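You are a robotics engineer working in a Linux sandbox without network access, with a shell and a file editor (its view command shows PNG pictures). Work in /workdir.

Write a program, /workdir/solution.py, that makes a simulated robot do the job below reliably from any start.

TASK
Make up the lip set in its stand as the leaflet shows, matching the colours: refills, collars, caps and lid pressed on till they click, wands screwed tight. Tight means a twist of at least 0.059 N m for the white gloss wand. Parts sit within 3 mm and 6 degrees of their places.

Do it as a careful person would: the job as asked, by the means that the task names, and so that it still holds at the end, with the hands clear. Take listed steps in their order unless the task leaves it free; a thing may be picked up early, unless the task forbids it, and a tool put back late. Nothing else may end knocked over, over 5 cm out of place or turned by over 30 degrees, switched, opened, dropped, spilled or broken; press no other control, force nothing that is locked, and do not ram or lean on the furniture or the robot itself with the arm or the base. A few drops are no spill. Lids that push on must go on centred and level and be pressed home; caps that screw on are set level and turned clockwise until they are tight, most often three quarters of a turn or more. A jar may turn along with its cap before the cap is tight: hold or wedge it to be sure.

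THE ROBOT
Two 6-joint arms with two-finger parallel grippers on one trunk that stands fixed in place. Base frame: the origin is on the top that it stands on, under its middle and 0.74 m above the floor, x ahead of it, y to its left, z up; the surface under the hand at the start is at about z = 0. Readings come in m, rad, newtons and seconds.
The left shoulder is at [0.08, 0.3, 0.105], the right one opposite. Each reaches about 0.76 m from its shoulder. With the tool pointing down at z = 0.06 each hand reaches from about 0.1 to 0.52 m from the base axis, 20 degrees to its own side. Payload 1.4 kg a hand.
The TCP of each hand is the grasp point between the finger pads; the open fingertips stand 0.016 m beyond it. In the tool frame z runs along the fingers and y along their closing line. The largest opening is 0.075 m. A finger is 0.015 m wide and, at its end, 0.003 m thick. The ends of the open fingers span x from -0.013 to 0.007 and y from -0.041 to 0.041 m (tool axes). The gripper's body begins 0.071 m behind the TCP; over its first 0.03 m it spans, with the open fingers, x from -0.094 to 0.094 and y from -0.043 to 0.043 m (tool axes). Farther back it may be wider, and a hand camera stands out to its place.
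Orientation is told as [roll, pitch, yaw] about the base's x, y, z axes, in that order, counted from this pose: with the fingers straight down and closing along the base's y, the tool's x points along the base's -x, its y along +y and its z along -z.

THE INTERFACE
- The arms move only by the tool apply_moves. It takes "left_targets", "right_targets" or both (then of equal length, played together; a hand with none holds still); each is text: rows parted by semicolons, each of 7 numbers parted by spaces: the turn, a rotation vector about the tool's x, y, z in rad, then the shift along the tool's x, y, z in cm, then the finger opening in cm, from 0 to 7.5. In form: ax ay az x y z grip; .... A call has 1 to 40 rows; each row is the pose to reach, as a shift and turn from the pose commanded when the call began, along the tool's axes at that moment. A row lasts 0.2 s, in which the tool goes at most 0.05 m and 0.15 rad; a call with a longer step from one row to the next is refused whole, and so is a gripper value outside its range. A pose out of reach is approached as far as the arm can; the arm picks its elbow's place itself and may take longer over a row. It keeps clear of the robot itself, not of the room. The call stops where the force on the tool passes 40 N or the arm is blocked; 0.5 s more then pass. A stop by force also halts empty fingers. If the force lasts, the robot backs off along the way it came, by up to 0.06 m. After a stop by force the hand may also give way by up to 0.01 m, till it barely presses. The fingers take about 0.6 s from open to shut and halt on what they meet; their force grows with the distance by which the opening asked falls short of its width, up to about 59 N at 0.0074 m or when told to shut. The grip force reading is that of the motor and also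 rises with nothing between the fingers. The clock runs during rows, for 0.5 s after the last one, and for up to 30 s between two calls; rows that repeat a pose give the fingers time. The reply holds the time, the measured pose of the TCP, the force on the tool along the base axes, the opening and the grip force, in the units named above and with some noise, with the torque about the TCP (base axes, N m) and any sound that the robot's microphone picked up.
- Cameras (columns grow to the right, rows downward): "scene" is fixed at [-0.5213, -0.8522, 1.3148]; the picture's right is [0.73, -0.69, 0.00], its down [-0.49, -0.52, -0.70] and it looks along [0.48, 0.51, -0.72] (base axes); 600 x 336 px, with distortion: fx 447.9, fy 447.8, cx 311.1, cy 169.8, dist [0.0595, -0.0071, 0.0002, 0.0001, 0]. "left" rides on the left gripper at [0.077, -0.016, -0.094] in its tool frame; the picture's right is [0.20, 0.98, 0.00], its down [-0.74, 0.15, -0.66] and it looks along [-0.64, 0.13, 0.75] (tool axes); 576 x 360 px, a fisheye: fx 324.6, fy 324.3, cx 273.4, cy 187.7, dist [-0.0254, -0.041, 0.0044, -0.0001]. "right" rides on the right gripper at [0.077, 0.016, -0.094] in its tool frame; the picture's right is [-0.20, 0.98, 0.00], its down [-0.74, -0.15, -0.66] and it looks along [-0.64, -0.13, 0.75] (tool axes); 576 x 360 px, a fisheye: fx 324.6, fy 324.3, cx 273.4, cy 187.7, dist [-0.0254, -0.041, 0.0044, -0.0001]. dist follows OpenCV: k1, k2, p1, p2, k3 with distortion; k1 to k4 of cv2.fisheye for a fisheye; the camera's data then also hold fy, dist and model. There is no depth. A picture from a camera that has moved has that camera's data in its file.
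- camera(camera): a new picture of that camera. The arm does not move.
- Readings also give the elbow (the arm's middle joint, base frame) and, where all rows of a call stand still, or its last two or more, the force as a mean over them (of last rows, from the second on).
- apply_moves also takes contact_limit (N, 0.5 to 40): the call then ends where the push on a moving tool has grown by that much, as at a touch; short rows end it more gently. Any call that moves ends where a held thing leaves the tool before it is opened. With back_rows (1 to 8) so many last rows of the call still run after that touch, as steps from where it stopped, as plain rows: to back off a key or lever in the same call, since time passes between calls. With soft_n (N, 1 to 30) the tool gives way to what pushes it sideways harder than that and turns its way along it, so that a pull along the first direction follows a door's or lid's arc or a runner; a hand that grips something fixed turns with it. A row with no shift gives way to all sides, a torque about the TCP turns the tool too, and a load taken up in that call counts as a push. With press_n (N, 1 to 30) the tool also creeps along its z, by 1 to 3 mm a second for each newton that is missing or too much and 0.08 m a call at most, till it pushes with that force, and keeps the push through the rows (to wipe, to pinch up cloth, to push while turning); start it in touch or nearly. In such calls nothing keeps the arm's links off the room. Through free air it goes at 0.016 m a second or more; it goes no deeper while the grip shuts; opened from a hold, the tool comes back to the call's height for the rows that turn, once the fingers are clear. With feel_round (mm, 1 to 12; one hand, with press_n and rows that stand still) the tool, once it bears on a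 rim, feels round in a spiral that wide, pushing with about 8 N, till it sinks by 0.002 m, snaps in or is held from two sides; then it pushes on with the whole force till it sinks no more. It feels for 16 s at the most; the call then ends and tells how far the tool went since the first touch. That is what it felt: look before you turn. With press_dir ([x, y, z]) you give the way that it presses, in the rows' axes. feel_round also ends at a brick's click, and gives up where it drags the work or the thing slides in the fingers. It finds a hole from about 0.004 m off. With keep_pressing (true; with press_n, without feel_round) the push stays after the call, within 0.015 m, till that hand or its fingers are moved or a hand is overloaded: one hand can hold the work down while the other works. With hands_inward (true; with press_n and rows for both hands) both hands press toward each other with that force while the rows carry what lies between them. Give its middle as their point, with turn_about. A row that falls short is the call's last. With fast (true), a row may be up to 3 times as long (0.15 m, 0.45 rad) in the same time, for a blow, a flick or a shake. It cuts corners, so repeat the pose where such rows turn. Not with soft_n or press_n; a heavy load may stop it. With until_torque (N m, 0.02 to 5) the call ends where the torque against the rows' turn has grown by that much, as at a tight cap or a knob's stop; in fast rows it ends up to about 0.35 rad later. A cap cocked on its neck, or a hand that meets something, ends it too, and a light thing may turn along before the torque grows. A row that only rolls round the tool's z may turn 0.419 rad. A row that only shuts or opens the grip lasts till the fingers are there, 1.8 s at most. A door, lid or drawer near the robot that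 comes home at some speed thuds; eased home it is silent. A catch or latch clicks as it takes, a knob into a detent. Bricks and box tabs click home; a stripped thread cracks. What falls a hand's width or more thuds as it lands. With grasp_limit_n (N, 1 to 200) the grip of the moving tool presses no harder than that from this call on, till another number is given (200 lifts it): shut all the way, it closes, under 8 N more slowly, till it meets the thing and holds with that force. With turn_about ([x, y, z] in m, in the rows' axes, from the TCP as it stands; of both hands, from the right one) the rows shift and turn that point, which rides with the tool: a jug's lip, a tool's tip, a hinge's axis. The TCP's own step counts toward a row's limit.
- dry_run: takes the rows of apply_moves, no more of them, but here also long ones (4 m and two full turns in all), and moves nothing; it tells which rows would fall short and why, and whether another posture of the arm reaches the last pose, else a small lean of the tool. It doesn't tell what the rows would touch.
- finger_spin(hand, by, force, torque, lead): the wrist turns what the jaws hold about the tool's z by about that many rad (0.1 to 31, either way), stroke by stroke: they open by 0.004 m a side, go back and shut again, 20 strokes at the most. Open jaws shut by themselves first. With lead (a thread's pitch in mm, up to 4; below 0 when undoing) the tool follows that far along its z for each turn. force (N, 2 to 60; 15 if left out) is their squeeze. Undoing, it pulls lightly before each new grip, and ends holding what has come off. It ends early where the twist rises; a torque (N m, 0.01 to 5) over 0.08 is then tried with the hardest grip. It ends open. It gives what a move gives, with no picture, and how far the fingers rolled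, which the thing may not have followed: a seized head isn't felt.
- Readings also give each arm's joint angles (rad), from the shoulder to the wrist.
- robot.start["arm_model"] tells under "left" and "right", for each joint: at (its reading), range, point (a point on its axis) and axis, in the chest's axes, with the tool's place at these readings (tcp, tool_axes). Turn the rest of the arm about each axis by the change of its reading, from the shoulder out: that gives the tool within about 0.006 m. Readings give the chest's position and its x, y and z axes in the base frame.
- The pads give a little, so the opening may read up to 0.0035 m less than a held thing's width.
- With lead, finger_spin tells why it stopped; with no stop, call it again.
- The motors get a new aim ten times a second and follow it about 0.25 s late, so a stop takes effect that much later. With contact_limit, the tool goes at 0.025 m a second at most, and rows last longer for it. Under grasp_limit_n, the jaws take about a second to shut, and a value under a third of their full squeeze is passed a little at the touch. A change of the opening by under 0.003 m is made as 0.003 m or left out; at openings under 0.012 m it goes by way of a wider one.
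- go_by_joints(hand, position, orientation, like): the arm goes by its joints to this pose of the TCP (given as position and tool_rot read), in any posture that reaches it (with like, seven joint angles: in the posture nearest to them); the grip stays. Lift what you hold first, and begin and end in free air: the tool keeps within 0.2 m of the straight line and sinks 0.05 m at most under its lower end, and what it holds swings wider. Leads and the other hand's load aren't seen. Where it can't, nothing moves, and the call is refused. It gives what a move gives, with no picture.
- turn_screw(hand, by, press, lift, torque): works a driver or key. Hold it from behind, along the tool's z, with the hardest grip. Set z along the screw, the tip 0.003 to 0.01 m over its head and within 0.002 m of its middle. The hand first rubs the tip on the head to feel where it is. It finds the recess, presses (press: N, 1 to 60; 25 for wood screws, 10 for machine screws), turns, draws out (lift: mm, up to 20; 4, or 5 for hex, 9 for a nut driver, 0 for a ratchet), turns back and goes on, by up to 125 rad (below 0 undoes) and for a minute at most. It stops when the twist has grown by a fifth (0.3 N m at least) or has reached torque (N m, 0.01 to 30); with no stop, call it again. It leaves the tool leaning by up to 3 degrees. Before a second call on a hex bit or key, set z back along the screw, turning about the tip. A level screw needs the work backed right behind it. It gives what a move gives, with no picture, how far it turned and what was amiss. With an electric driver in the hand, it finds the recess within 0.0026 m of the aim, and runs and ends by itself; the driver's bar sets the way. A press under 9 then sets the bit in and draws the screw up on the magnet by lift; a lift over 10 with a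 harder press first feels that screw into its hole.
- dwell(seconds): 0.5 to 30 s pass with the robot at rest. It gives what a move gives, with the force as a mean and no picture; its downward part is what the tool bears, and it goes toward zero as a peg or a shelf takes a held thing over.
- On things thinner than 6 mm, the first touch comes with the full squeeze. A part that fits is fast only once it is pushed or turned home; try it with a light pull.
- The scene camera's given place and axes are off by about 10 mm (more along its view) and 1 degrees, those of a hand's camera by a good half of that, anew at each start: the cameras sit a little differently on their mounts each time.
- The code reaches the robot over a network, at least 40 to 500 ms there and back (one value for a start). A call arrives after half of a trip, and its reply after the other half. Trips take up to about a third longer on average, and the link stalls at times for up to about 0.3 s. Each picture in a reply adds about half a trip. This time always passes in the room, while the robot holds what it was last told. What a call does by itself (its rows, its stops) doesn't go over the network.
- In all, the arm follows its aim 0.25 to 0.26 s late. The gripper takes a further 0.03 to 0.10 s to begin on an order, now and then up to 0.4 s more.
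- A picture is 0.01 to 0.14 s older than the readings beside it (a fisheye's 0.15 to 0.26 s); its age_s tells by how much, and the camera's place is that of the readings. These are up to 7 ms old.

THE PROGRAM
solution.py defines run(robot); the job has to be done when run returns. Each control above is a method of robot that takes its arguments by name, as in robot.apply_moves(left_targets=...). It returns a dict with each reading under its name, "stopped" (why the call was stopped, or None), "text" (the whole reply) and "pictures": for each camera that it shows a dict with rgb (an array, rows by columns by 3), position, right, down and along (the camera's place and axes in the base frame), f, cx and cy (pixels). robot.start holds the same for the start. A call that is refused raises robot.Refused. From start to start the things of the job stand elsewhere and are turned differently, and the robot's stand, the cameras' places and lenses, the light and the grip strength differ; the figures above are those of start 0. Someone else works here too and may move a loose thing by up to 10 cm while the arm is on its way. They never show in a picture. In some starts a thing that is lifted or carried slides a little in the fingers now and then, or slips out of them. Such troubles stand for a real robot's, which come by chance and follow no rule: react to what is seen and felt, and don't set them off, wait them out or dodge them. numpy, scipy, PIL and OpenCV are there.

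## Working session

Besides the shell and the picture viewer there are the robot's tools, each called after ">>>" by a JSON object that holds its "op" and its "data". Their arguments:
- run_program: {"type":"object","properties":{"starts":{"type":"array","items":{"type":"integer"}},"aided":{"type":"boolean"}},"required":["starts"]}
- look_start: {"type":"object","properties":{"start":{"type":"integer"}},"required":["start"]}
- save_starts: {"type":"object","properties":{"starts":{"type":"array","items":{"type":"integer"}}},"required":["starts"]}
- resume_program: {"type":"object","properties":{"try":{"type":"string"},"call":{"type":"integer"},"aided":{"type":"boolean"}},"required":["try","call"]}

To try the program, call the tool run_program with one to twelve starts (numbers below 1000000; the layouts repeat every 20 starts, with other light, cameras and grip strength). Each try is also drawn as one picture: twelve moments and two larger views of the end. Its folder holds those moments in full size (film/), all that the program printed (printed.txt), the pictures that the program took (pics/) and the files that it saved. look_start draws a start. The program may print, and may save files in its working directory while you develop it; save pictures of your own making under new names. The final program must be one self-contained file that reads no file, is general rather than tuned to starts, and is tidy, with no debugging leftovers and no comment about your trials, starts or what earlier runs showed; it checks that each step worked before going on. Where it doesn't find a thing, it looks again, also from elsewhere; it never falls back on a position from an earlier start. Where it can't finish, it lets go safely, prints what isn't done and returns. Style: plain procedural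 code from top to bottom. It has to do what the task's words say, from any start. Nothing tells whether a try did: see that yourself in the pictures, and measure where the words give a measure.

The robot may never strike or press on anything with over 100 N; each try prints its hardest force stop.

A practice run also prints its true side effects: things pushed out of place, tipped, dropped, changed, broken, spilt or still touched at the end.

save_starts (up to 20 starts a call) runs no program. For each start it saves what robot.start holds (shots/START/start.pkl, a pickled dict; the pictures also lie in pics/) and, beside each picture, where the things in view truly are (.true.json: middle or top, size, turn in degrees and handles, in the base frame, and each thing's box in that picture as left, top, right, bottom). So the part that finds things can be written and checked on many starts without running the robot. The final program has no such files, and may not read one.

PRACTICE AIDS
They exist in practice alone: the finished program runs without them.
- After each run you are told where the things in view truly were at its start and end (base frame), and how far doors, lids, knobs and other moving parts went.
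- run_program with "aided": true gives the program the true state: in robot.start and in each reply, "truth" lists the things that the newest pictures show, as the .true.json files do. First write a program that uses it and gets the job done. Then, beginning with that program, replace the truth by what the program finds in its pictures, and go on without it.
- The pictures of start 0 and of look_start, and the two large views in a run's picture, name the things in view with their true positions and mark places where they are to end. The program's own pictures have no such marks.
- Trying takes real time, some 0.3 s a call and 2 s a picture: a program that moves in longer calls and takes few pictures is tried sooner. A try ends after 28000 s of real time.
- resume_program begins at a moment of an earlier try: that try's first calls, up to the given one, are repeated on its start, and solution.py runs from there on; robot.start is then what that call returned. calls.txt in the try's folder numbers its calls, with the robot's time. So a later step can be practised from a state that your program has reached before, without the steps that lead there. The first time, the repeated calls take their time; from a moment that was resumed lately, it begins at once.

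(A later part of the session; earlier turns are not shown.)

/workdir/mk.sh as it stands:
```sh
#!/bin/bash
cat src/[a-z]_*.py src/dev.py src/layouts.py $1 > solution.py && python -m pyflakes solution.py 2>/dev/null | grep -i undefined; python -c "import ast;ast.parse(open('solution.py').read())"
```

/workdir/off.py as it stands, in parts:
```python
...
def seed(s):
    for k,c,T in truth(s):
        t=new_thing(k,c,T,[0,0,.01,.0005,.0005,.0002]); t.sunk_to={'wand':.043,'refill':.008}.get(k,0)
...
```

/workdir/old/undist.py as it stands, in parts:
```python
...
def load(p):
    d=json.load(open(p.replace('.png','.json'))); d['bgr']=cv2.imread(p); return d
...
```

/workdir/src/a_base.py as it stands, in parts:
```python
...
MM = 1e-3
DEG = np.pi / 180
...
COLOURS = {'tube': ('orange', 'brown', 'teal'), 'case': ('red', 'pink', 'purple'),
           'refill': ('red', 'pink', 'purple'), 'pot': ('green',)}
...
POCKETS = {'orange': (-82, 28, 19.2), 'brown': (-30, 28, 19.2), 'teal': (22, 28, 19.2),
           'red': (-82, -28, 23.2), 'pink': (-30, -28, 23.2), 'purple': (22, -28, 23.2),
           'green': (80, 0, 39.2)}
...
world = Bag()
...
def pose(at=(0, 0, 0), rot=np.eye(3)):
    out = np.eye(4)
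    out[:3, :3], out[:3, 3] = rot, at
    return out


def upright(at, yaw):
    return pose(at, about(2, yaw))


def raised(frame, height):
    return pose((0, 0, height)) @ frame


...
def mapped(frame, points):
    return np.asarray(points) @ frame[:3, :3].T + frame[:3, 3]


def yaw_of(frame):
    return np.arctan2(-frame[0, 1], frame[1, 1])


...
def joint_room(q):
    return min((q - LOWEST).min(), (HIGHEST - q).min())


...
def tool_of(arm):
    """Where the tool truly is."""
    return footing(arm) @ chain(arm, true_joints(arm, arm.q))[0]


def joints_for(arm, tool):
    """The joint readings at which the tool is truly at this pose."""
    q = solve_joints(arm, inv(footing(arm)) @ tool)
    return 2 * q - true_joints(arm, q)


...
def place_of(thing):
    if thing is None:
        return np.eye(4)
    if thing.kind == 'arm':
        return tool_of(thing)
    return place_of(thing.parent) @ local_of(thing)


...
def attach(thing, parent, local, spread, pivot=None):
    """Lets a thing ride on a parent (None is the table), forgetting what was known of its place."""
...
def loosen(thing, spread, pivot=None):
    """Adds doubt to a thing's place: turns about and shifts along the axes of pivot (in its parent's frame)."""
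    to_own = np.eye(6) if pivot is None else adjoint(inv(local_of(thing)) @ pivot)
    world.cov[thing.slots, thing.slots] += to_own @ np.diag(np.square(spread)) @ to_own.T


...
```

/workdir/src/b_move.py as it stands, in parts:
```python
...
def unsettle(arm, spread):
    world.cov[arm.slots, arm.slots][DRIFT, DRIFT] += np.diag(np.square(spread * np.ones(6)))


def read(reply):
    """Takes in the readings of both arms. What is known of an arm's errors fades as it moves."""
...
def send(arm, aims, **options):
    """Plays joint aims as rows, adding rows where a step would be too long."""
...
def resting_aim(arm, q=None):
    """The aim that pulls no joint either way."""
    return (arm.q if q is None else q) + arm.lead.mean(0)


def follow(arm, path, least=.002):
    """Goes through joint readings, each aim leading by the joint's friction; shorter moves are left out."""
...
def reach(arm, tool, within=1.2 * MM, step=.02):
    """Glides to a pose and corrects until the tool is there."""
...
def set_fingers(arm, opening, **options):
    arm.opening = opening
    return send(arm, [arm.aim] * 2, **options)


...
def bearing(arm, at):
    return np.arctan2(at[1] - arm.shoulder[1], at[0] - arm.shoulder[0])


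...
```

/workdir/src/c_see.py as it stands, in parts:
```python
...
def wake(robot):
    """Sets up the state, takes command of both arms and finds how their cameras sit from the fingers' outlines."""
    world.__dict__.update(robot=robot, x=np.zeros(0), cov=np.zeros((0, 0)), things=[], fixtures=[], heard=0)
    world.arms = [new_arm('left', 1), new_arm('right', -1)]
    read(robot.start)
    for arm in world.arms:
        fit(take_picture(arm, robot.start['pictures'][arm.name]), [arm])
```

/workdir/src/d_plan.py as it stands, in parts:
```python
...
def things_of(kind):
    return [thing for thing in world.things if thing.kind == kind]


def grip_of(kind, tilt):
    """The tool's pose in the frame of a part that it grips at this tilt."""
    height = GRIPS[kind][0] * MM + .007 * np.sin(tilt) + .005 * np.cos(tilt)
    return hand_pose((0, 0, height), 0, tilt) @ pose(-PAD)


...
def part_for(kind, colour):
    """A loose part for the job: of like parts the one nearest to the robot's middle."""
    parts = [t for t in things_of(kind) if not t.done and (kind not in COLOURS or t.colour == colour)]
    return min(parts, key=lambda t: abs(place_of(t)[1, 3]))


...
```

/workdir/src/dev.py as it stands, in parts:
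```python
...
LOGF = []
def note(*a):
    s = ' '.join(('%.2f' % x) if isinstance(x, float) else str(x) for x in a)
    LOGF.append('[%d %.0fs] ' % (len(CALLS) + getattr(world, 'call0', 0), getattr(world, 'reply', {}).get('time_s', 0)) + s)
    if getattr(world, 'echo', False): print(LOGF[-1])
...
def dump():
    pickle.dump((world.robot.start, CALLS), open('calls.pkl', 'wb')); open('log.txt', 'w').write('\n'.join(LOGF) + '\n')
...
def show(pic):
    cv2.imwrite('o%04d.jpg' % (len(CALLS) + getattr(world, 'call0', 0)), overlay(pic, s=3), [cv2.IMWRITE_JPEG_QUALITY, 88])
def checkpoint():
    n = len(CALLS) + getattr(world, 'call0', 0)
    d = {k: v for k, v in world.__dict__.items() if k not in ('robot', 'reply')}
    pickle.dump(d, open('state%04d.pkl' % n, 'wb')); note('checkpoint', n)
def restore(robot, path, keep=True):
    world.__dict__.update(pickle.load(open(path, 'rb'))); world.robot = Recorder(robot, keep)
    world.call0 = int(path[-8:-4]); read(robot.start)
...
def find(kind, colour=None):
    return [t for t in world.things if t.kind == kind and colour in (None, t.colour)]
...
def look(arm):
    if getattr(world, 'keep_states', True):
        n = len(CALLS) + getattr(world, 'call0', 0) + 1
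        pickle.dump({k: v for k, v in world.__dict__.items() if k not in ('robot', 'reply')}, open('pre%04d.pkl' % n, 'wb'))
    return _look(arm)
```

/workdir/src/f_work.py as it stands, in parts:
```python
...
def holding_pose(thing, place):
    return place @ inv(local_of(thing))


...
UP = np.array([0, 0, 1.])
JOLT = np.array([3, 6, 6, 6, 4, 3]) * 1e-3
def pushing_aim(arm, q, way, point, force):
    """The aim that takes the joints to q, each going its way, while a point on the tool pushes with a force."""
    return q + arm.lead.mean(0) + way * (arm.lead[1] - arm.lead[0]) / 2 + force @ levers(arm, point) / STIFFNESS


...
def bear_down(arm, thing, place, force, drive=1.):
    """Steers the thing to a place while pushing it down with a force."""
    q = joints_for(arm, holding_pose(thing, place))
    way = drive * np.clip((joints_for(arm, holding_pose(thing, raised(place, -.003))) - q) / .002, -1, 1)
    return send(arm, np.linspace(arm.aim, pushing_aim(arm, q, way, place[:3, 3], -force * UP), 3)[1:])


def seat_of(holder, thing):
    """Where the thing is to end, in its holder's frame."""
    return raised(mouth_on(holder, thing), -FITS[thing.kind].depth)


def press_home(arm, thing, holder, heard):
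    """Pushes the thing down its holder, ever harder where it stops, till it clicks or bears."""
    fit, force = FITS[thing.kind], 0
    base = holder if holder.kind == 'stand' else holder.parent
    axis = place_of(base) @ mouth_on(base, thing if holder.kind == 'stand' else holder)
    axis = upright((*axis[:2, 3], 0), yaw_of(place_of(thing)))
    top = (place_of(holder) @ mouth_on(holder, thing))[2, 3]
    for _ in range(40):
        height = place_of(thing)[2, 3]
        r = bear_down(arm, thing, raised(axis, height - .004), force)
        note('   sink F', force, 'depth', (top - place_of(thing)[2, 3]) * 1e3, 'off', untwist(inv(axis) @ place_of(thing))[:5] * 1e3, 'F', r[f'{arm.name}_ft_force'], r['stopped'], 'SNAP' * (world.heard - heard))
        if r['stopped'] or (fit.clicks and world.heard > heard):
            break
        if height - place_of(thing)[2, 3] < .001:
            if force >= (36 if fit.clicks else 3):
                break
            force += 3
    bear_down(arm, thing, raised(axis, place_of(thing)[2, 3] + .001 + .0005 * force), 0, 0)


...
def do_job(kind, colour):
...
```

```bash
cd /workdir && sed -i 's/force >= (36 if fit.clicks else 3)/force >= (27 if fit.clicks else 3)/' src/f_work.py && cat > e13.py <<'E'
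def run(robot):
    try:
        restore(robot, '/workdir/runs/015_start11/state0045.pkl')
        do_job('cap','pink')
        print('\n'.join(l[:140] for l in LOGF[-16:]))
    except Exception as e: print(repr(e)); note(traceback.format_exc())
    finally: dump()
E
./mk.sh e13.py; python - <<'E'
import pickle
st,C=pickle.load(open('runs/015_start11/calls.pkl','rb'))
for n in (77,78,79,80):
    t=C[n-1][2].get('truth'); t=t['things'] if isinstance(t,dict) else t
    print(n,[(x['name'],x['centre'],x['yaw'],x['tilt'],x['foot_top_z']) for x in t or [] if 'pink' in x['name']])
st,C=pickle.load(open('runs/018_start11/calls.pkl','rb'))
for c in C:
    t=c[2].get('truth'); t=t['things'] if isinstance(t,dict) else t
    if c[0]=='camera': print([(x['name'],x['centre'],x['yaw'],x['tilt'],x['foot_top_z']) for x in t or [] if abs(x['centre'][1]-.047)<.01])
E
```

```text
77 [('pink lipstick case', [0.322, 0.047, 0.035], 88.0, 0, [0.014, 0.056]), ('pink lipstick refill', [0.322, 0.047, 0.068], 69.0, 0, [0.044, 0.092])]
78 [('pink lipstick case', [0.322, 0.047, 0.035], 88.0, 0, [0.014, 0.056]), ('pink lipstick refill', [0.322, 0.047, 0.068], 69.0, 0, [0.044, 0.092])]
79 [('pink lipstick case', [0.322, 0.047, 0.035], 88.0, 0, [0.014, 0.056]), ('pink lipstick refill', [0.322, 0.047, 0.068], 69.0, 0, [0.044, 0.092])]
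80 [('pink lipstick case', [0.322, 0.047, 0.035], 88.0, 0, [0.014, 0.056]), ('pink lipstick refill', [0.322, 0.047, 0.068], 69.0, 0, [0.044, 0.092])]
[('pink lipstick case', [0.322, 0.047, 0.035], 87.0, 0, [0.014, 0.056]), ('gold lipstick cap', [0.322, 0.047, 0.071], 64.0, 0, [0.044, 0.097])]
[('pink lipstick case', [0.322, 0.047, 0.035], 88.0, 0, [0.014, 0.056]), ('gold lipstick cap', [0.322, 0.047, 0.071], 64.0, 0, [0.044, 0.097])]
```

>>> {"op": "resume_program", "data": {"try": "015_start11", "call": 45, "aided": true}}

```text
start 11: the program ran to its end; ended at 121 s after 28 calls; force stops 0; side effects: none; picture: runs/019_start11/film.png
truly, at the start (base frame, m): stone lip set stand middle [0.291, 0.02, 0.015], turned 178.0 degrees; red lipstick case middle [0.258, 0.182, 0.026], turned 89.0 degrees; pink lipstick case middle [0.259, 0.306, 0.026], turned 89.0 degrees; purple lipstick case middle [0.259, 0.244, 0.026], turned 89.0 degrees; orange gloss tube middle [0.341, -0.24, 0.044], turned 86.0 degrees; brown gloss tube middle [0.337, -0.302, 0.044], turned 86.0 degrees; teal gloss tube middle [0.345, -0.178, 0.044], turned 86.0 degrees; green balm pot middle [0.285, 0.363, 0.02], turned 89.0 degrees; red lipstick refill middle [0.329, 0.243, 0.029], turned 89.0 degrees; gold lipstick cap middle [0.399, 0.304, 0.032], turned 89.0 degrees; pink lipstick refill middle [0.328, 0.181, 0.029], turned 89.0 degrees; gold lipstick cap middle [0.399, 0.242, 0.032], turned 89.0 degrees; purple lipstick refill middle [0.329, 0.305, 0.029], turned 89.0 degrees; gold lipstick cap middle [0.398, 0.18, 0.032], turned 89.0 degrees; gold gloss collar middle [0.275, -0.174, 0.01], turned 86.0 degrees; white gloss wand middle [0.417, -0.183,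 0.05], turned 86.0 degrees
truly, at the end (base frame, m): stone lip set stand middle [0.291, 0.02, 0.015], turned 178.0 degrees; red lipstick case middle [0.258, 0.182, 0.026], turned 89.0 degrees; pink lipstick case middle [0.322, 0.047, 0.035], turned 87.0 degrees; purple lipstick case middle [0.259, 0.244, 0.026], turned 89.0 degrees; orange gloss tube middle [0.341, -0.24, 0.044], turned 86.0 degrees; brown gloss tube middle [0.337, -0.302, 0.044], turned 86.0 degrees; teal gloss tube middle [0.345, -0.178, 0.044], turned 86.0 degrees; red lipstick refill middle [0.329, 0.243, 0.029], turned 89.0 degrees; gold lipstick cap middle [0.399, 0.304, 0.032], turned 89.0 degrees; pink lipstick refill middle [0.328, 0.181, 0.029], turned 89.0 degrees; gold lipstick cap middle [0.399, 0.242, 0.032], turned 89.0 degrees; gold lipstick cap middle [0.322, 0.047, 0.071], turned 65.0 degrees; gold gloss collar middle [0.275, -0.174, 0.01], turned 86.0 degrees; white gloss wand middle [0.417, -0.183, 0.05], turned 86.0 degrees; gold gloss collar middle [0.271, -0.236, 0.01], turned 86.0 degrees; white gloss wand middle [0.413, -0.245, 0.05], turned 86.0 degrees
[47 83s] pick h 29.00 miss [-6.12  6.4   3.99  0.99 -1.46  1.48] sup 0.98
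[49 85s] pick h 3.00 miss [-4.88  2.08 -5.26 -0.02  1.05  1.34] sup 0.95
[53 91s] closed gap 22.00 force 26.30 miss [-0.49  1.14 -3.29 -0.6   1.08  0.32]
[54 93s] checkpoint 54
[56 96s] over [  8.54  -4.13 -14.53  -1.32  -4.52  43.75] in hand [ 6.98 -0.7   0.09 -0.4   0.44 -0.9 ] sup 0.85 0.81
[62 106s]   hover [ -4.27 -76.58   2.08  -1.34  -1.02   5.27] sup 0.77 0.77
[63 110s]    slid [ -4.48 -65.5    2.24   1.01  -1.45  -2.03] [-5.2, 6.0, 0.8]
[64 112s]    righted [-3.01  4.74  0.72  0.27 -0.55 -8.76] [-1.3, 0.2, -1.2]
[65 112s]    seen [-2.5  12.13  3.59  0.51  0.63 -8.81] 0.84 0.74
[65 112s] ENTERED gold cap 0
[66 114s]    sink F 0 depth 12.30 off [-3.39  7.11  0.76  0.99 -0.28] F [5.9, -4.7, 6.0] None 
[67 115s]    sink F 0 depth 12.56 off [-3.3  -0.88  0.64  1.33 -0.07] F [3.6, -3.3, 8.0] None 
[68 116s]    sink F 3 depth 12.95 off [-2.29 -1.86  0.77  1.23 -0.01] F [3.0, -2.9, 9.3] None 
[69 117s]    sink F 6 depth 14.24 off [-2.25 -4.83 -1.28  1.15 -0.78] F [2.9, -2.5, 12.0] None SNAP
[73 121s] left cap [   2.17    5.04 -709.23   -0.08   -0.05   -1.35] 0.82 snaps 1
[73 121s] checkpoint 73
```

```bash
cd /workdir && python - <<'E'
import pickle
for r,c0,rng,key in (('019_start11',45,range(64,74),'cap'),('015_start11',0,list(range(96,101))+[109,110,113],'cap'),('015_start11',0,range(67,79),'refill'),('015_start3',0,range(75,88),'collar')):
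    st,C=pickle.load(open(f'runs/{r}/calls.pkl','rb')); print(r,key)
    for n in rng:
        t=C[n-1-c0][2].get('truth'); t=t['things'] if isinstance(t,dict) else t
        print(' ',n,C[n-1-c0][0][:6],[(x['centre'],x['yaw'],x['tilt'],x['foot_top_z']) for x in t or [] if key in x['name'] and x['centre'][2]>.055])
E
```

```text
019_start11 cap
  64 apply_ [([0.322, 0.047, 0.075], 65.0, 1, [0.048, 0.102])]
  65 camera [([0.322, 0.047, 0.075], 65.0, 1, [0.048, 0.102])]
  66 apply_ [([0.322, 0.047, 0.072], 65.0, 1, [0.045, 0.099])]
  67 apply_ [([0.322, 0.047, 0.072], 65.0, 0, [0.045, 0.098])]
  68 apply_ [([0.323, 0.047, 0.072], 65.0, 0, [0.045, 0.098])]
  69 apply_ [([0.322, 0.047, 0.071], 65.0, 0, [0.044, 0.097])]
  70 apply_ [([0.322, 0.047, 0.071], 65.0, 0, [0.044, 0.098])]
  71 apply_ [([0.322, 0.047, 0.071], 65.0, 0, [0.044, 0.097])]
  72 apply_ [([0.322, 0.047, 0.071], 65.0, 0, [0.044, 0.097])]
  73 camera [([0.322, 0.047, 0.071], 65.0, 0, [0.044, 0.097])]
015_start11 cap
  96 apply_ [([0.322, 0.048, 0.075], 65.0, 1, [0.048, 0.102])]
  97 camera [([0.322, 0.048, 0.075], 65.0, 1, [0.048, 0.102])]
  98 apply_ [([0.322, 0.048, 0.071], 65.0, 1, [0.044, 0.097])]
  99 apply_ [([0.322, 0.048, 0.07], 65.0, 0, [0.044, 0.097])]
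  100 apply_ [([0.322, 0.048, 0.07], 65.0, 0, [0.044, 0.097])]
  109 apply_ [([0.322, 0.048, 0.07], 65.0, 0, [0.043, 0.097])]
  110 apply_ [([0.321, 0.047, 0.072], 65.0, 0, [0.046, 0.099])]
  113 camera [([0.322, 0.047, 0.071], 65.0, 0, [0.044, 0.097])]
015_start11 refill
  67 apply_ [([0.321, 0.049, 0.07], 69.0, 0, [0.046, 0.094])]
  68 camera [([0.321, 0.049, 0.07], 69.0, 0, [0.046, 0.094])]
  69 apply_ [([0.323, 0.048, 0.07], 69.0, 0, [0.046, 0.094])]
  70 apply_ [([0.323, 0.048, 0.069], 69.0, 0, [0.045, 0.093])]
  71 apply_ [([0.323, 0.048, 0.069], 69.0, 0, [0.045, 0.093])]
  72 apply_ [([0.323, 0.048, 0.069], 69.0, 0, [0.045, 0.093])]
  73 apply_ [([0.323, 0.048, 0.069], 69.0, 0, [0.045, 0.093])]
  74 apply_ [([0.323, 0.048, 0.068], 70.0, 1, [0.044, 0.092])]
  75 apply_ [([0.323, 0.047, 0.072], 70.0, 1, [0.048, 0.096])]
  76 apply_ [([0.322, 0.047, 0.068], 69.0, 0, [0.044, 0.092])]
  77 apply_ [([0.322, 0.047, 0.068], 69.0, 0, [0.044, 0.092])]
  78 camera [([0.322, 0.047, 0.068], 69.0, 0, [0.044, 0.092])]
015_start3 collar
  75 camera [([0.286, 0.059, 0.078], 90.0, 1, [0.073, 0.084])]
  76 apply_ [([0.285, 0.056, 0.07], 90.0, 1, [0.065, 0.076])]
  77 apply_ [([0.285, 0.057, 0.07], 90.0, 2, [0.065, 0.076])]
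  78 apply_ [([0.285, 0.057, 0.07], 90.0, 2, [0.065, 0.076])]
  79 apply_ [([0.285, 0.057, 0.07], 90.0, 3, [0.065, 0.076])]
  80 apply_ [([0.285, 0.057, 0.07], 90.0, 3, [0.064, 0.075])]
  81 apply_ [([0.285, 0.057, 0.07], 90.0, 3, [0.064, 0.075])]
  82 apply_ [([0.285, 0.057, 0.07], 90.0, 3, [0.064, 0.075])]
  83 apply_ [([0.285, 0.057, 0.069], 90.0, 1, [0.064, 0.074])]
  84 apply_ [([0.284, 0.056, 0.074], 90.0, 1, [0.068, 0.079])]
  85 apply_ [([0.284, 0.057, 0.069], 91.0, 0, [0.064, 0.074])]
  86 apply_ [([0.284, 0.057, 0.069], 91.0, 0, [0.064, 0.074])]
  87 camera [([0.284, 0.057, 0.069], 91.0, 0, [0.064, 0.074])]
```

```bash
cd /workdir && python - <<'E'
import pickle
for r,c0,rng in (('015_start11',0,[75,97,98,109,110,111]),('015_start16',0,[107,108,109,120,121,122]),('016_start11',85,[99,100,101,114,115]),('017_start11',115,[116,117,118])):
    st,C=pickle.load(open(f'runs/{r}/calls.pkl','rb')); print(r)
    for n in rng:
        t=C[n-1-c0][2].get('truth'); t=t['things'] if isinstance(t,dict) else t
        c=[x for x in t if x['name']=='pink lipstick case'][0]['centre']
        print(' ',n,C[n-1-c0][0][:6],[(x['name'][-6:],x['centre'],x['tilt'],x['foot_top_z']) for x in t or [] if abs(x['centre'][0]-c[0])+abs(x['centre'][1]-c[1])<.01])
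E
```

```text
015_start11
  75 apply_ [('k case', [0.323, 0.047, 0.038], 1, [0.017, 0.06]), ('refill', [0.323, 0.047, 0.072], 1, [0.048, 0.096])]
  97 camera [('k case', [0.321, 0.047, 0.035], 0, [0.014, 0.056]), ('refill', [0.321, 0.048, 0.068], 0, [0.044, 0.092]), ('ck cap', [0.322, 0.048, 0.075], 1, [0.048, 0.102])]
  98 apply_ [('k case', [0.322, 0.048, 0.035], 0, [0.014, 0.056]), ('refill', [0.322, 0.048, 0.068], 0, [0.044, 0.092]), ('ck cap', [0.322, 0.048, 0.071], 1, [0.044, 0.097])]
  109 apply_ [('k case', [0.322, 0.047, 0.035], 0, [0.014, 0.056]), ('refill', [0.322, 0.047, 0.068], 0, [0.044, 0.092]), ('ck cap', [0.322, 0.048, 0.07], 0, [0.043, 0.097])]
  110 apply_ [('k case', [0.322, 0.047, 0.035], 0, [0.014, 0.056]), ('refill', [0.322, 0.047, 0.068], 0, [0.044, 0.092]), ('ck cap', [0.321, 0.047, 0.072], 0, [0.046, 0.099])]
  111 apply_ [('k case', [0.322, 0.047, 0.035], 0, [0.014, 0.056]), ('refill', [0.322, 0.047, 0.068], 0, [0.044, 0.092]), ('ck cap', [0.322, 0.047, 0.071], 0, [0.044, 0.097])]
015_start16
  107 camera [('k case', [0.284, 0.081, 0.035], 1, [0.014, 0.056]), ('refill', [0.284, 0.081, 0.068], 1, [0.044, 0.092]), ('ck cap', [0.284, 0.08, 0.073], 1, [0.046, 0.1])]
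  108 apply_ [('k case', [0.284, 0.081, 0.035], 1, [0.014, 0.056]), ('refill', [0.284, 0.081, 0.068], 1, [0.044, 0.092]), ('ck cap', [0.285, 0.08, 0.071], 1, [0.044, 0.097])]
  109 apply_ [('k case', [0.284, 0.081, 0.035], 1, [0.014, 0.056]), ('refill', [0.284, 0.081, 0.068], 1, [0.044, 0.092]), ('ck cap', [0.285, 0.08, 0.071], 1, [0.044, 0.097])]
  120 apply_ [('k case', [0.284, 0.081, 0.035], 0, [0.014, 0.056]), ('refill', [0.284, 0.081, 0.068], 0, [0.044, 0.092]), ('ck cap', [0.284, 0.081, 0.07], 0, [0.044, 0.097])]
  121 apply_ [('k case', [0.283, 0.081, 0.035], 0, [0.014, 0.056]), ('refill', [0.283, 0.081, 0.068], 0, [0.044, 0.092]), ('ck cap', [0.283, 0.081, 0.072], 1, [0.046, 0.099])]
  122 apply_ [('k case', [0.283, 0.081, 0.035], 0, [0.014, 0.056]), ('refill', [0.283, 0.081, 0.068], 0, [0.044, 0.092]), ('ck cap', [0.283, 0.081, 0.071], 0, [0.044, 0.097])]
016_start11
  99 apply_ [('k case', [0.322, 0.047, 0.036], 3, [0.014, 0.057]), ('refill', [0.324, 0.047, 0.069], 3, [0.044, 0.093]), ('ck cap', [0.324, 0.046, 0.073], 1, [0.047, 0.1])]
  100 apply_ [('k case', [0.322, 0.047, 0.035], 0, [0.014, 0.056]), ('refill', [0.323, 0.047, 0.068], 0, [0.044, 0.092]), ('ck cap', [0.323, 0.047, 0.071], 1, [0.044, 0.097])]
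  101 apply_ [('k case', [0.322, 0.047, 0.035], 0, [0.014, 0.056]), ('refill', [0.323, 0.047, 0.068], 0, [0.044, 0.092]), ('ck cap', [0.323, 0.047, 0.07], 0, [0.044, 0.097])]
  114 apply_ [('k case', [0.322, 0.047, 0.035], 1, [0.013, 0.056]), ('refill', [0.322, 0.047, 0.068], 1, [0.044, 0.092]), ('ck cap', [0.323, 0.048, 0.07], 1, [0.043, 0.097])]
  115 apply_ [('k case', [0.323, 0.047, 0.035], 1, [0.014, 0.056]), ('refill', [0.323, 0.047, 0.068], 1, [0.044, 0.092]), ('ck cap', [0.323, 0.047, 0.07], 1, [0.044, 0.097])]
017_start11
  116 camera [('k case', [0.323, 0.047, 0.035], 1, [0.014, 0.056]), ('refill', [0.322, 0.047, 0.068], 1, [0.044, 0.092]), ('ck cap', [0.323, 0.047, 0.07], 1, [0.044, 0.097])]
  117 apply_ [('k case', [0.322, 0.048, 0.035], 1, [0.014, 0.056]), ('refill', [0.322, 0.048, 0.068], 1, [0.044, 0.092]), ('ck cap', [0.322, 0.048, 0.079], 0, [0.052, 0.105])]
  118 camera [('k case', [0.322, 0.048, 0.035], 1, [0.014, 0.056]), ('refill', [0.322, 0.048, 0.068], 1, [0.044, 0.092]), ('ck cap', [0.322, 0.048, 0.079], 0, [0.052, 0.105])]
```

```bash
cd /workdir && cat >> src/dev.py <<'E'
def tr(near, r=.012):
    t = world.reply.get('truth'); t = t['things'] if isinstance(t, dict) else t
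    c = place_of(near)[:2, 3]
    return ' '.join('%s(%d,%d,%d t%d y%d)' % (x['name'].split()[-1], *np.round(np.r_[x['centre'][:2], x['foot_top_z'][0]] * 1e3), x['tilt'], x['yaw']) for x in t or [] if norm(x['centre'][:2] - c) < r and 'stand' not in x['name'])
E
cat > e13.py <<'E'
def run(robot):
    try:
        restore(robot, '/workdir/runs/016_start11/state0099.pkl'); world.echo=True
        arm=[a for a in world.arms if a.held][0]; thing=arm.held; holder=find('case','pink')[0]
        set_fingers(arm,0,grasp_limit_n=25)
        for up,dx,dy in [(4,0,0),(4,1,0),(4,-1,0),(4,0,1),(4,0,-1),(9,0,0),(14,0,0)]:
            show(look(arm))
            seat=upright((place_of(holder)@seat_of(holder,thing))[:3,3]+[dx*MM,dy*MM,0],yaw_of(place_of(thing)))
            reach(arm,holding_pose(thing,raised(seat,up*MM)),.7*MM,.003); note('up',up,dx,dy,tr(holder))
            for k in range(6):
                h=place_of(thing)[2,3]-seat[2,3]
                if h<.0008: break
                bear_down(arm,thing,raised(seat,h-.002),0)
            note('   down',k,tr(holder),world.heard)
    except Exception as e: print(repr(e)); note(traceback.format_exc())
    finally: dump()
E
./mk.sh e13.py
```

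```text
(no output)
```

>>> {"op": "resume_program", "data": {"try": "016_start11", "call": 99, "aided": true}}

```text
start 11: the program ran to its end; ended at 212 s after 46 calls; force stops 0; side effects: ls cap2 is still touched; picture: runs/020_start11/film.png
truly, at the start (base frame, m): stone lip set stand middle [0.291, 0.02, 0.015], turned 178.0 degrees; red lipstick case middle [0.258, 0.182, 0.026], turned 89.0 degrees; pink lipstick case middle [0.259, 0.306, 0.026], turned 89.0 degrees; purple lipstick case middle [0.259, 0.244, 0.026], turned 89.0 degrees; orange gloss tube middle [0.341, -0.24, 0.044], turned 86.0 degrees; brown gloss tube middle [0.337, -0.302, 0.044], turned 86.0 degrees; teal gloss tube middle [0.345, -0.178, 0.044], turned 86.0 degrees; green balm pot middle [0.285, 0.363, 0.02], turned 89.0 degrees; red lipstick refill middle [0.329, 0.243, 0.029], turned 89.0 degrees; gold lipstick cap middle [0.399, 0.304, 0.032], turned 89.0 degrees; pink lipstick refill middle [0.328, 0.181, 0.029], turned 89.0 degrees; gold lipstick cap middle [0.399, 0.242, 0.032], turned 89.0 degrees; purple lipstick refill middle [0.329, 0.305, 0.029], turned 89.0 degrees; gold lipstick cap middle [0.398, 0.18, 0.032], turned 89.0 degrees; gold gloss collar middle [0.275, -0.174, 0.01], turned 86.0 degrees; white gloss wand middle [0.417, -0.183, 0.05], turned 86.0 degrees
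truly, at the end (base frame, m): stone lip set stand middle [0.291, 0.02, 0.015], turned 178.0 degrees; red lipstick case middle [0.258, 0.182, 0.026], turned 89.0 degrees; pink lipstick case middle [0.322, 0.047, 0.035], turned 88.0 degrees; purple lipstick case middle [0.259, 0.244, 0.026], turned 89.0 degrees; orange gloss tube middle [0.341, -0.24, 0.044], turned 86.0 degrees; brown gloss tube middle [0.337, -0.302, 0.044], turned 86.0 degrees; teal gloss tube middle [0.345, -0.178, 0.044], turned 86.0 degrees; red lipstick refill middle [0.329, 0.243, 0.029], turned 89.0 degrees; gold lipstick cap middle [0.399, 0.304, 0.032], turned 89.0 degrees; gold lipstick cap middle [0.399, 0.242, 0.032], turned 89.0 degrees; gold lipstick cap middle [0.322, 0.047, 0.078], turned 65.0 degrees; gold gloss collar middle [0.275, -0.174, 0.01], turned 86.0 degrees; white gloss wand middle [0.417, -0.183, 0.05], turned 86.0 degrees; gold gloss collar middle [0.271, -0.236, 0.01], turned 86.0 degrees; white gloss wand middle [0.413, -0.245, 0.05], turned 86.0 degrees; gold gloss collar middle [0.267, -0.298, 0.01], turned 86.0 degrees
[105 169s] up 4 0 0 case(322,47,14 t0 y88) refill(322,47,44 t0 y69) cap(323,47,52 t0 y65)
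[107 171s]    down 2 case(322,47,14 t0 y88) refill(322,47,44 t0 y69) cap(323,47,47 t0 y65) 1
[109 173s] up 4 1 0 case(322,47,14 t0 y88) refill(322,47,44 t0 y69) cap(323,47,48 t0 y65)
[111 175s]    down 2 case(322,47,14 t0 y88) refill(323,47,44 t0 y69) cap(323,47,44 t0 y65) 1
[113 177s] up 4 -1 0 case(322,47,14 t1 y87) refill(322,47,44 t1 y69) cap(322,47,50 t0 y65)
[114 178s]    down 1 case(322,47,14 t1 y88) refill(321,47,44 t1 y69) cap(321,47,46 t0 y65) 1
[119 184s] up 4 0 1 case(322,48,14 t1 y88) refill(322,48,44 t1 y69) cap(322,48,47 t0 y65)
[121 186s]    down 2 case(322,47,14 t0 y88) refill(322,47,44 t0 y69) cap(322,48,45 t0 y65) 1
[124 189s] up 4 0 -1 case(322,46,14 t0 y88) refill(323,46,44 t0 y69) cap(323,46,48 t0 y65)
[128 193s]    down 4 case(322,46,14 t0 y88) refill(322,46,44 t0 y69) cap(323,46,45 t0 y65) 1
[130 195s] up 9 0 0 case(322,47,14 t0 y88) refill(322,47,44 t0 y69) cap(322,46,55 t0 y65)
[134 199s]    down 4 case(322,47,14 t0 y88) refill(322,47,44 t0 y69) cap(322,47,44 t0 y65) 1
[139 206s] up 14 0 0 case(322,47,14 t0 y88) refill(322,47,44 t0 y69) cap(324,46,58 t0 y65)
[145 212s]    down 5 case(322,47,14 t0 y88) refill(322,47,44 t0 y69) cap(322,47,52 t0 y65) 1
```

```bash
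cd /workdir && cat > e13.py <<'E'
def part_for(kind, colour):
    return min(things_of(kind), key=lambda t: abs(place_of(t)[1, 3]-.242))
def run(robot):
    try:
        restore(robot, '/workdir/runs/015_start11/state0078.pkl')
        do_job('cap','pink')
        print('\n'.join(l[:140] for l in LOGF if 'sink' in l or 'left' in l))
    except Exception as e: print(repr(e)); note(traceback.format_exc())
    finally: dump()
E
sed -i 's/force >= (27 if fit.clicks else 3)/force >= (12 if thing.kind == "cap" else 27 if fit.clicks else 3)/' src/f_work.py; ./mk.sh e13.py
```

```text
(no output)
```

>>> {"op": "resume_program", "data": {"try": "015_start11", "call": 78, "aided": true}}

```text
start 11: the program ran to its end; ended at 174 s after 31 calls; force stops 0; side effects: none; picture: runs/021_start11/film.png
truly, at the start (base frame, m): stone lip set stand middle [0.291, 0.02, 0.015], turned 178.0 degrees; red lipstick case middle [0.258, 0.182, 0.026], turned 89.0 degrees; pink lipstick case middle [0.259, 0.306, 0.026], turned 89.0 degrees; purple lipstick case middle [0.259, 0.244, 0.026], turned 89.0 degrees; orange gloss tube middle [0.341, -0.24, 0.044], turned 86.0 degrees; brown gloss tube middle [0.337, -0.302, 0.044], turned 86.0 degrees; teal gloss tube middle [0.345, -0.178, 0.044], turned 86.0 degrees; green balm pot middle [0.285, 0.363, 0.02], turned 89.0 degrees; red lipstick refill middle [0.329, 0.243, 0.029], turned 89.0 degrees; gold lipstick cap middle [0.399, 0.304, 0.032], turned 89.0 degrees; pink lipstick refill middle [0.328, 0.181, 0.029], turned 89.0 degrees; gold lipstick cap middle [0.399, 0.242, 0.032], turned 89.0 degrees; purple lipstick refill middle [0.329, 0.305, 0.029], turned 89.0 degrees; gold lipstick cap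 middle [0.398, 0.18, 0.032], turned 89.0 degrees; gold gloss collar middle [0.275, -0.174, 0.01], turned 86.0 degrees; white gloss wand middle [0.417, -0.183, 0.05], turned 86.0 degrees
truly, at the end (base frame, m): stone lip set stand middle [0.291, 0.02, 0.015], turned 178.0 degrees; red lipstick case middle [0.258, 0.182, 0.026], turned 89.0 degrees; pink lipstick case middle [0.322, 0.047, 0.035], turned 87.0 degrees; purple lipstick case middle [0.259, 0.244, 0.026], turned 89.0 degrees; orange gloss tube middle [0.341, -0.24, 0.044], turned 86.0 degrees; brown gloss tube middle [0.337, -0.302, 0.044], turned 86.0 degrees; teal gloss tube middle [0.345, -0.178, 0.044], turned 86.0 degrees; red lipstick refill middle [0.329, 0.243, 0.029], turned 89.0 degrees; gold lipstick cap middle [0.399, 0.304, 0.032], turned 89.0 degrees; gold lipstick cap middle [0.322, 0.047, 0.071], turned 55.0 degrees; gold lipstick cap middle [0.398, 0.18, 0.032], turned 89.0 degrees; gold gloss collar middle [0.275, -0.174, 0.01], turned 86.0 degrees; white gloss wand middle [0.417, -0.183, 0.05], turned 86.0 degrees; gold gloss collar middle [0.271, -0.236, 0.01], turned 86.0 degrees; white gloss wand middle [0.413, -0.245, 0.05], turned 86.0 degrees; gold gloss collar middle [0.267, -0.298, 0.01], turned 86.0 degrees
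[78 127s] ==== cap pink left tilt 8.00 cost 0.06 spot None
[103 167s]    sink F 0 depth 11.75 off [-1.94 -3.44 -1.25  1.59 -0.18] F [4.4, -4.6, 7.1] None 
[104 169s]    sink F 3 depth 12.52 off [-0.9  -7.43 -0.14  1.44  0.25] F [2.3, -3.1, 10.0] None 
[105 170s]    sink F 6 depth 13.84 off [-2.95 -5.43 -0.4   1.04  0.3 ] F [2.6, -3.4, 12.8] None SNAP
[109 174s] left cap [   0.49    1.38 -694.59   -0.07   -0.06   -0.72] 0.72 snaps 1
```

```bash
cd /workdir && cat lay.py | head -30; python - <<'E'
import json,glob
for s in range(20):
    fs=glob.glob(f'shots/{s}/pics/*.true.json')
    out=[]
    for f in sorted(fs):
        d=json.load(open(f)); th=d['things'] if isinstance(d,dict) else d
        if 'scene' in f:
            for key in ('case','refill','cap','tube','collar','wand'):
                out.append(key+':'+','.join('%s%d'%(t['name'][:2],abs(t['centre'][1])*1e3) for t in th if t['name'].endswith(key)))
    print(s,' '.join(out))
E
```

```text
import json,glob,numpy as np
def layout(s):
    d={}
    for f in sorted(glob.glob(f'shots/{s}/pics/*.true.json')):
        for t in json.load(open(f))['things']:
            L=d.setdefault(t['name'],[])
            if not any(np.allclose(t['centre'],u['centre'],atol=.002) for u in L): L.append(t)
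    return d
if __name__=='__main__':
    names=set()
    for s in range(20):
        d=layout(s); names|=set(d)
        print(s,' | '.join(f"{n.replace('lipstick ','').replace('gloss ','').replace('stone lip set ','')} "+' '.join('(%d,%d)'%(t['centre'][0]*1e3,t['centre'][1]*1e3) for t in L)+(' y%d'%L[0]['yaw'] if 'stand' in n or 'pot' in n or 'teal' in n else '') for n,L in d.items()))
    print(names)
0 case:re141,pi265,pu203 refill:re205,pi143,pu267 cap:go269,go207,go145 tube:or303,br365,te241 collar:go247 wand:wh235
1 case:re82,pi206,pu144 refill:re144,pi82,pu206 cap:go206,go144,go82 tube:or359,br421,te297 collar:go295 wand:wh299
2 case:re196,pi320,pu258 refill:re260,pi198,pu322 cap:go324,go262,go200 tube:or246,br307,te184 collar:go180 wand:wh187
3 case:re196,pi320,pu258 refill:re261,pi199,pu323 cap:go326,go264,go202 tube:or267,br329,te206 collar:go197 wand:wh215
4 case:re50,pi173,pu112 refill:re107,pi45,pu169 cap:go165,go103,go41 tube:or404,br466,te342 collar:go343 wand:wh341
5 case:re29,pi153,pu91 refill:re90,pi28,pu152 cap:go152,go90,go28 tube:or399,br461,te337 collar:go343 wand:wh331
6 case:re86,pi210,pu148 refill:re151,pi89,pu213 cap:go215,go153,go91 tube:or365,br427,te303 collar:go299 wand:wh307
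7 case:re22,pi145,pu83 refill:re89,pi27,pu151 cap:go156,go94,go32 tube:or425,br487,te364 collar:go356 wand:wh372
8 case:re76,pi200,pu138 refill:re136,pi74,pu198 cap:go195,go133,go71 tube:or370,br432,te308 collar:go308 wand:wh309
9 case:re82,pi206,pu144 refill:re142,pi80,pu204 cap:go202,go140,go78 tube:or339,br401,te277 collar:go280 wand:wh274
10 case:re173,pi297,pu235 refill:re234,pi172,pu296 cap:go296,go234,go172 tube:or250,br312,te189 collar:go243 wand:wh196
11 case:re182,pi306,pu244 refill:re243,pi181,pu305 cap:go304,go242,go180 tube:or240,br302,te178 collar:go174 wand:wh183
12 case:re132,pi256,pu194 refill:re194,pi132,pu256 cap:go256,go194,go132 tube:or318,br379,te256 collar:go247 wand:wh265
13 case:re224,pi347,pu286 refill:re282,pi220,pu343 cap:go340,go278,go216 tube:or203,br265,te141 collar:go143 wand:wh138
14 case:re21,pi145,pu83 refill:re84,pi22,pu145 cap:go146,go84,go22 tube:or396,br458,te334 collar:go336 wand:wh333
15 case:re150,pi274,pu212 refill:re209,pi147,pu271 cap:go269,go207,go145 tube:or305,br367,te243 collar:go246 wand:wh239
16 case:re237,pi360,pu299 refill:re303,pi241,pu365 cap:go370,go308,go246 tube:or192,br254,te130 collar:go133 wand:wh127
17 case:re125,pi249,pu187 refill:re189,pi127,pu251 cap:go254,go192,go130 tube:or302,br364,te240 collar:go243 wand:wh237
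18 case:re173,pi297,pu235 refill:re238,pi176,pu300 cap:go303,go241,go179 tube:or251,br313,te189 collar:go187 wand:wh192
19 case:re132,pi256,pu194 refill:re194,pi132,pu256 cap:go256,go194,go132 tube:or294,br356,te232 collar:go232 wand:wh232
```

```bash
cd /workdir && python - <<'E'
import re
p='src/d_plan.py'; s=open(p).read()
s=s.replace('''    """A loose part for the job: of like parts the one nearest to the robot's middle."""''','''    """A loose part for the job; like parts are taken from left to right."""''').replace("return min(parts, key=lambda t: abs(place_of(t)[1, 3]))","return max(parts, key=lambda t: t.home[1, 3])")
open(p,'w').write(s)
E
cat > t7.py <<'E'
exec(open('off.py').read())
st,C=pickle.load(open('runs/010_start20/calls.pkl','rb'))
for s in range(20):
    wake(Bag(start=st)); world.x[:]=0; seed(s); stand=things_of('stand')[0]; out=[]
    for c in COLOURS['tube']:
        at=mapped(place_of(stand),np.r_[np.array(POCKETS[c][:2])*MM,.033]); best=[]
        for arm in world.arms:
            row=[]
            for tilt in (0,8,16,24,32):
                ys=np.arange(-90,91,5)
                ok=[joint_room(joints_for(arm,upright(at,bearing(arm,at)+y*DEG)@grip_of('wand',tilt*DEG)))>.06 for y in ys]
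                row.append(5*max(0,sum(ok)-1))
            best.append((round(norm(at[:2]-arm.shoulder[:2]),2),arm.name[0],row))
        b=min(best); out.append('%.2f%s %s'%b)
    print(s,' | '.join(out))
E
python t7.py
```

```text
0 0.35l [np.int64(180), np.int64(180), np.int64(180), np.int64(180), np.int64(180)] | 0.37r [np.int64(180), np.int64(180), np.int64(180), np.int64(180), np.int64(180)] | 0.39r [np.int64(180), np.int64(180), np.int64(180), np.int64(180), np.int64(180)]
1 0.31r [np.int64(180), np.int64(180), np.int64(180), np.int64(180), np.int64(180)] | 0.34r [np.int64(180), np.int64(180), np.int64(180), np.int64(180), np.int64(180)] | 0.37r [np.int64(180), np.int64(180), np.int64(180), np.int64(180), np.int64(180)]
2 0.35l [np.int64(180), np.int64(180), np.int64(180), np.int64(180), np.int64(180)] | 0.39l [np.int64(135), np.int64(180), np.int64(180), np.int64(180), np.int64(170)] | 0.44l [0, np.int64(140), np.int64(160), np.int64(160), np.int64(160)]
3 0.29l [np.int64(180), np.int64(180), np.int64(180), np.int64(180), np.int64(180)] | 0.33l [np.int64(180), np.int64(180), np.int64(180), np.int64(180), np.int64(180)] | 0.37l [np.int64(180), np.int64(180), np.int64(180), np.int64(180), np.int64(180)]
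4 0.38r [np.int64(180), np.int64(180), np.int64(180), np.int64(180), np.int64(180)] | 0.35r [np.int64(180), np.int64(180), np.int64(180), np.int64(180), np.int64(180)] | 0.32r [np.int64(180), np.int64(180), np.int64(180), np.int64(180), np.int64(180)]
5 0.38r [np.int64(180), np.int64(180), np.int64(180), np.int64(180), np.int64(180)] | 0.34r [np.int64(180), np.int64(180), np.int64(180), np.int64(180), np.int64(180)] | 0.30r [np.int64(180), np.int64(180), np.int64(180), np.int64(180), np.int64(180)]
6 0.30r [np.int64(180), np.int64(180), np.int64(180), np.int64(180), np.int64(180)] | 0.34r [np.int64(180), np.int64(180), np.int64(180), np.int64(180), np.int64(180)] | 0.39r [np.int64(180), np.int64(180), np.int64(180), np.int64(180), np.int64(180)]
7 0.39r [np.int64(180), np.int64(180), np.int64(180), np.int64(180), np.int64(180)] | 0.35r [np.int64(180), np.int64(180), np.int64(180), np.int64(180), np.int64(180)] | 0.31r [np.int64(180), np.int64(180), np.int64(180), np.int64(180), np.int64(180)]
8 0.34r [np.int64(180), np.int64(180), np.int64(180), np.int64(180), np.int64(180)] | 0.29r [np.int64(180), np.int64(180), np.int64(180), np.int64(180), np.int64(180)] | 0.25r [np.int64(180), np.int64(180), np.int64(180), np.int64(180), np.int64(180)]
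9 0.30r [np.int64(180), np.int64(180), np.int64(180), np.int64(180), np.int64(180)] | 0.34r [np.int64(180), np.int64(180), np.int64(180), np.int64(180), np.int64(180)] | 0.39r [np.int64(180), np.int64(180), np.int64(180), np.int64(180), np.int64(180)]
10 0.40l [np.int64(95), np.int64(180), np.int64(180), np.int64(180), np.int64(170)] | 0.37l [np.int64(180), np.int64(180), np.int64(180), np.int64(180), np.int64(180)] | 0.34r [np.int64(180), np.int64(180), np.int64(180), np.int64(180), np.int64(180)]
11 0.43r [np.int64(15), np.int64(180), np.int64(170), np.int64(170), np.int64(160)] | 0.39r [np.int64(180), np.int64(180), np.int64(180), np.int64(180), np.int64(180)] | 0.36r [np.int64(180), np.int64(180), np.int64(180), np.int64(180), np.int64(180)]
12 0.38r [np.int64(180), np.int64(180), np.int64(180), np.int64(180), np.int64(180)] | 0.36r [np.int64(180), np.int64(180), np.int64(180), np.int64(180), np.int64(180)] | 0.35r [np.int64(180), np.int64(180), np.int64(180), np.int64(180), np.int64(180)]
13 0.37r [np.int64(180), np.int64(180), np.int64(180), np.int64(180), np.int64(180)] | 0.35r [np.int64(180), np.int64(180), np.int64(180), np.int64(180), np.int64(180)] | 0.32l [np.int64(180), np.int64(180), np.int64(180), np.int64(180), np.int64(180)]
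14 0.18r [np.int64(180), np.int64(180), np.int64(180), np.int64(180), np.int64(180)] | 0.22r [np.int64(180), np.int64(180), np.int64(180), np.int64(180), np.int64(180)] | 0.27r [np.int64(180), np.int64(180), np.int64(180), np.int64(180), np.int64(180)]
15 0.50l [0, 0, np.int64(10), np.int64(110), np.int64(130)] | 0.50r [0, 0, np.int64(30), np.int64(110), np.int64(130)] | 0.46r [0, 0, np.int64(130), np.int64(150), np.int64(150)]
16 0.31l [np.int64(180), np.int64(180), np.int64(180), np.int64(180), np.int64(180)] | 0.35l [np.int64(180), np.int64(180), np.int64(180), np.int64(180), np.int64(180)] | 0.39l [np.int64(180), np.int64(180), np.int64(180), np.int64(180), np.int64(180)]
17 0.29r [np.int64(180), np.int64(180), np.int64(180), np.int64(180), np.int64(180)] | 0.34r [np.int64(180), np.int64(180), np.int64(180), np.int64(180), np.int64(180)] | 0.40r [np.int64(115), np.int64(180), np.int64(180), np.int64(180), np.int64(170)]
18 0.30r [np.int64(180), np.int64(180), np.int64(180), np.int64(180), np.int64(180)] | 0.35r [np.int64(180), np.int64(180), np.int64(180), np.int64(180), np.int64(180)] | 0.36l [np.int64(180), np.int64(180), np.int64(180), np.int64(180), np.int64(180)]
19 0.34l [np.int64(180), np.int64(180), np.int64(180), np.int64(180), np.int64(180)] | 0.37r [np.int64(180), np.int64(180), np.int64(180), np.int64(180), np.int64(180)] | 0.36r [np.int64(180), np.int64(180), np.int64(180), np.int64(180), np.int64(180)]
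```

```bash
cd /workdir && cat > e14.py <<'E'
def stroke(arm, wand, yaws, tilt, force):
    def tool(yaw, dz=0): return upright(place_of(wand)[:3,3]+dz*UP, yaw) @ grip_of('wand', tilt)
    arm.opening=.028
    follow(arm,[joints_for(arm,tool(y)) for y in np.linspace(yaw_of(tool_of(arm)),yaws[0],2+int(abs(yaw_of(tool_of(arm))-yaws[0])/.125))])
    show(look(arm)); reach(arm,tool(yaws[0]))
    set_fingers(arm,0,grasp_limit_n=force)
    path=np.array([joints_for(arm,tool(y,-.001)) for y in np.linspace(*yaws,2+int(abs(yaws[1]-yaws[0])/.1))])
    ways=np.clip(np.gradient(path,axis=0)/.002,-1,1); at=tool(0)[:3,3]
    aims=[pushing_aim(arm,q,w,at,-1.5*UP) for q,w in zip(path,ways)]
    half=len(aims)//2
    for part,q in ((aims[:half+1],path[half]),(aims[half+1:],path[-1])):
        r=send(arm,part)
        note('F',force,'grip',r[f'{arm.name}_grip_force'],'lag',(arm.q-q)*1e3,'M',r[f'{arm.name}_moment'],tr(wand),r['stopped'], re.findall('heard.*',r['text']))
    send(arm,[resting_aim(arm,path[-1])])
    set_fingers(arm,.028); unsettle(arm,JOLT); loosen(wand,[0,0,0,0,0,.001])
import re
def run(robot):
    try:
        restore(robot, '/workdir/runs/015_start3/state0128.pkl'); world.echo=True
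        arm=[a for a in world.arms if a.held][0]; wand=arm.held; tube=find('tube','brown')[0]
        arm.held=None; set_fingers(arm,.028)
        attach(wand,tube,pose((0,0,.029)),[.01,.01,0,.0002,.0002,.001]); note(tr(wand))
        b=bearing(arm,place_of(wand)[:3,3])
        for force in (6,6,6,6,6,6,6,6,10,15):
            stroke(arm,wand,(b+50*DEG,b-50*DEG),18*DEG,force)
        checkpoint()
    except Exception as e: print(repr(e)); note(traceback.format_exc())
    finally: dump()
E
./mk.sh e14.py
```

```text
(no output)
```

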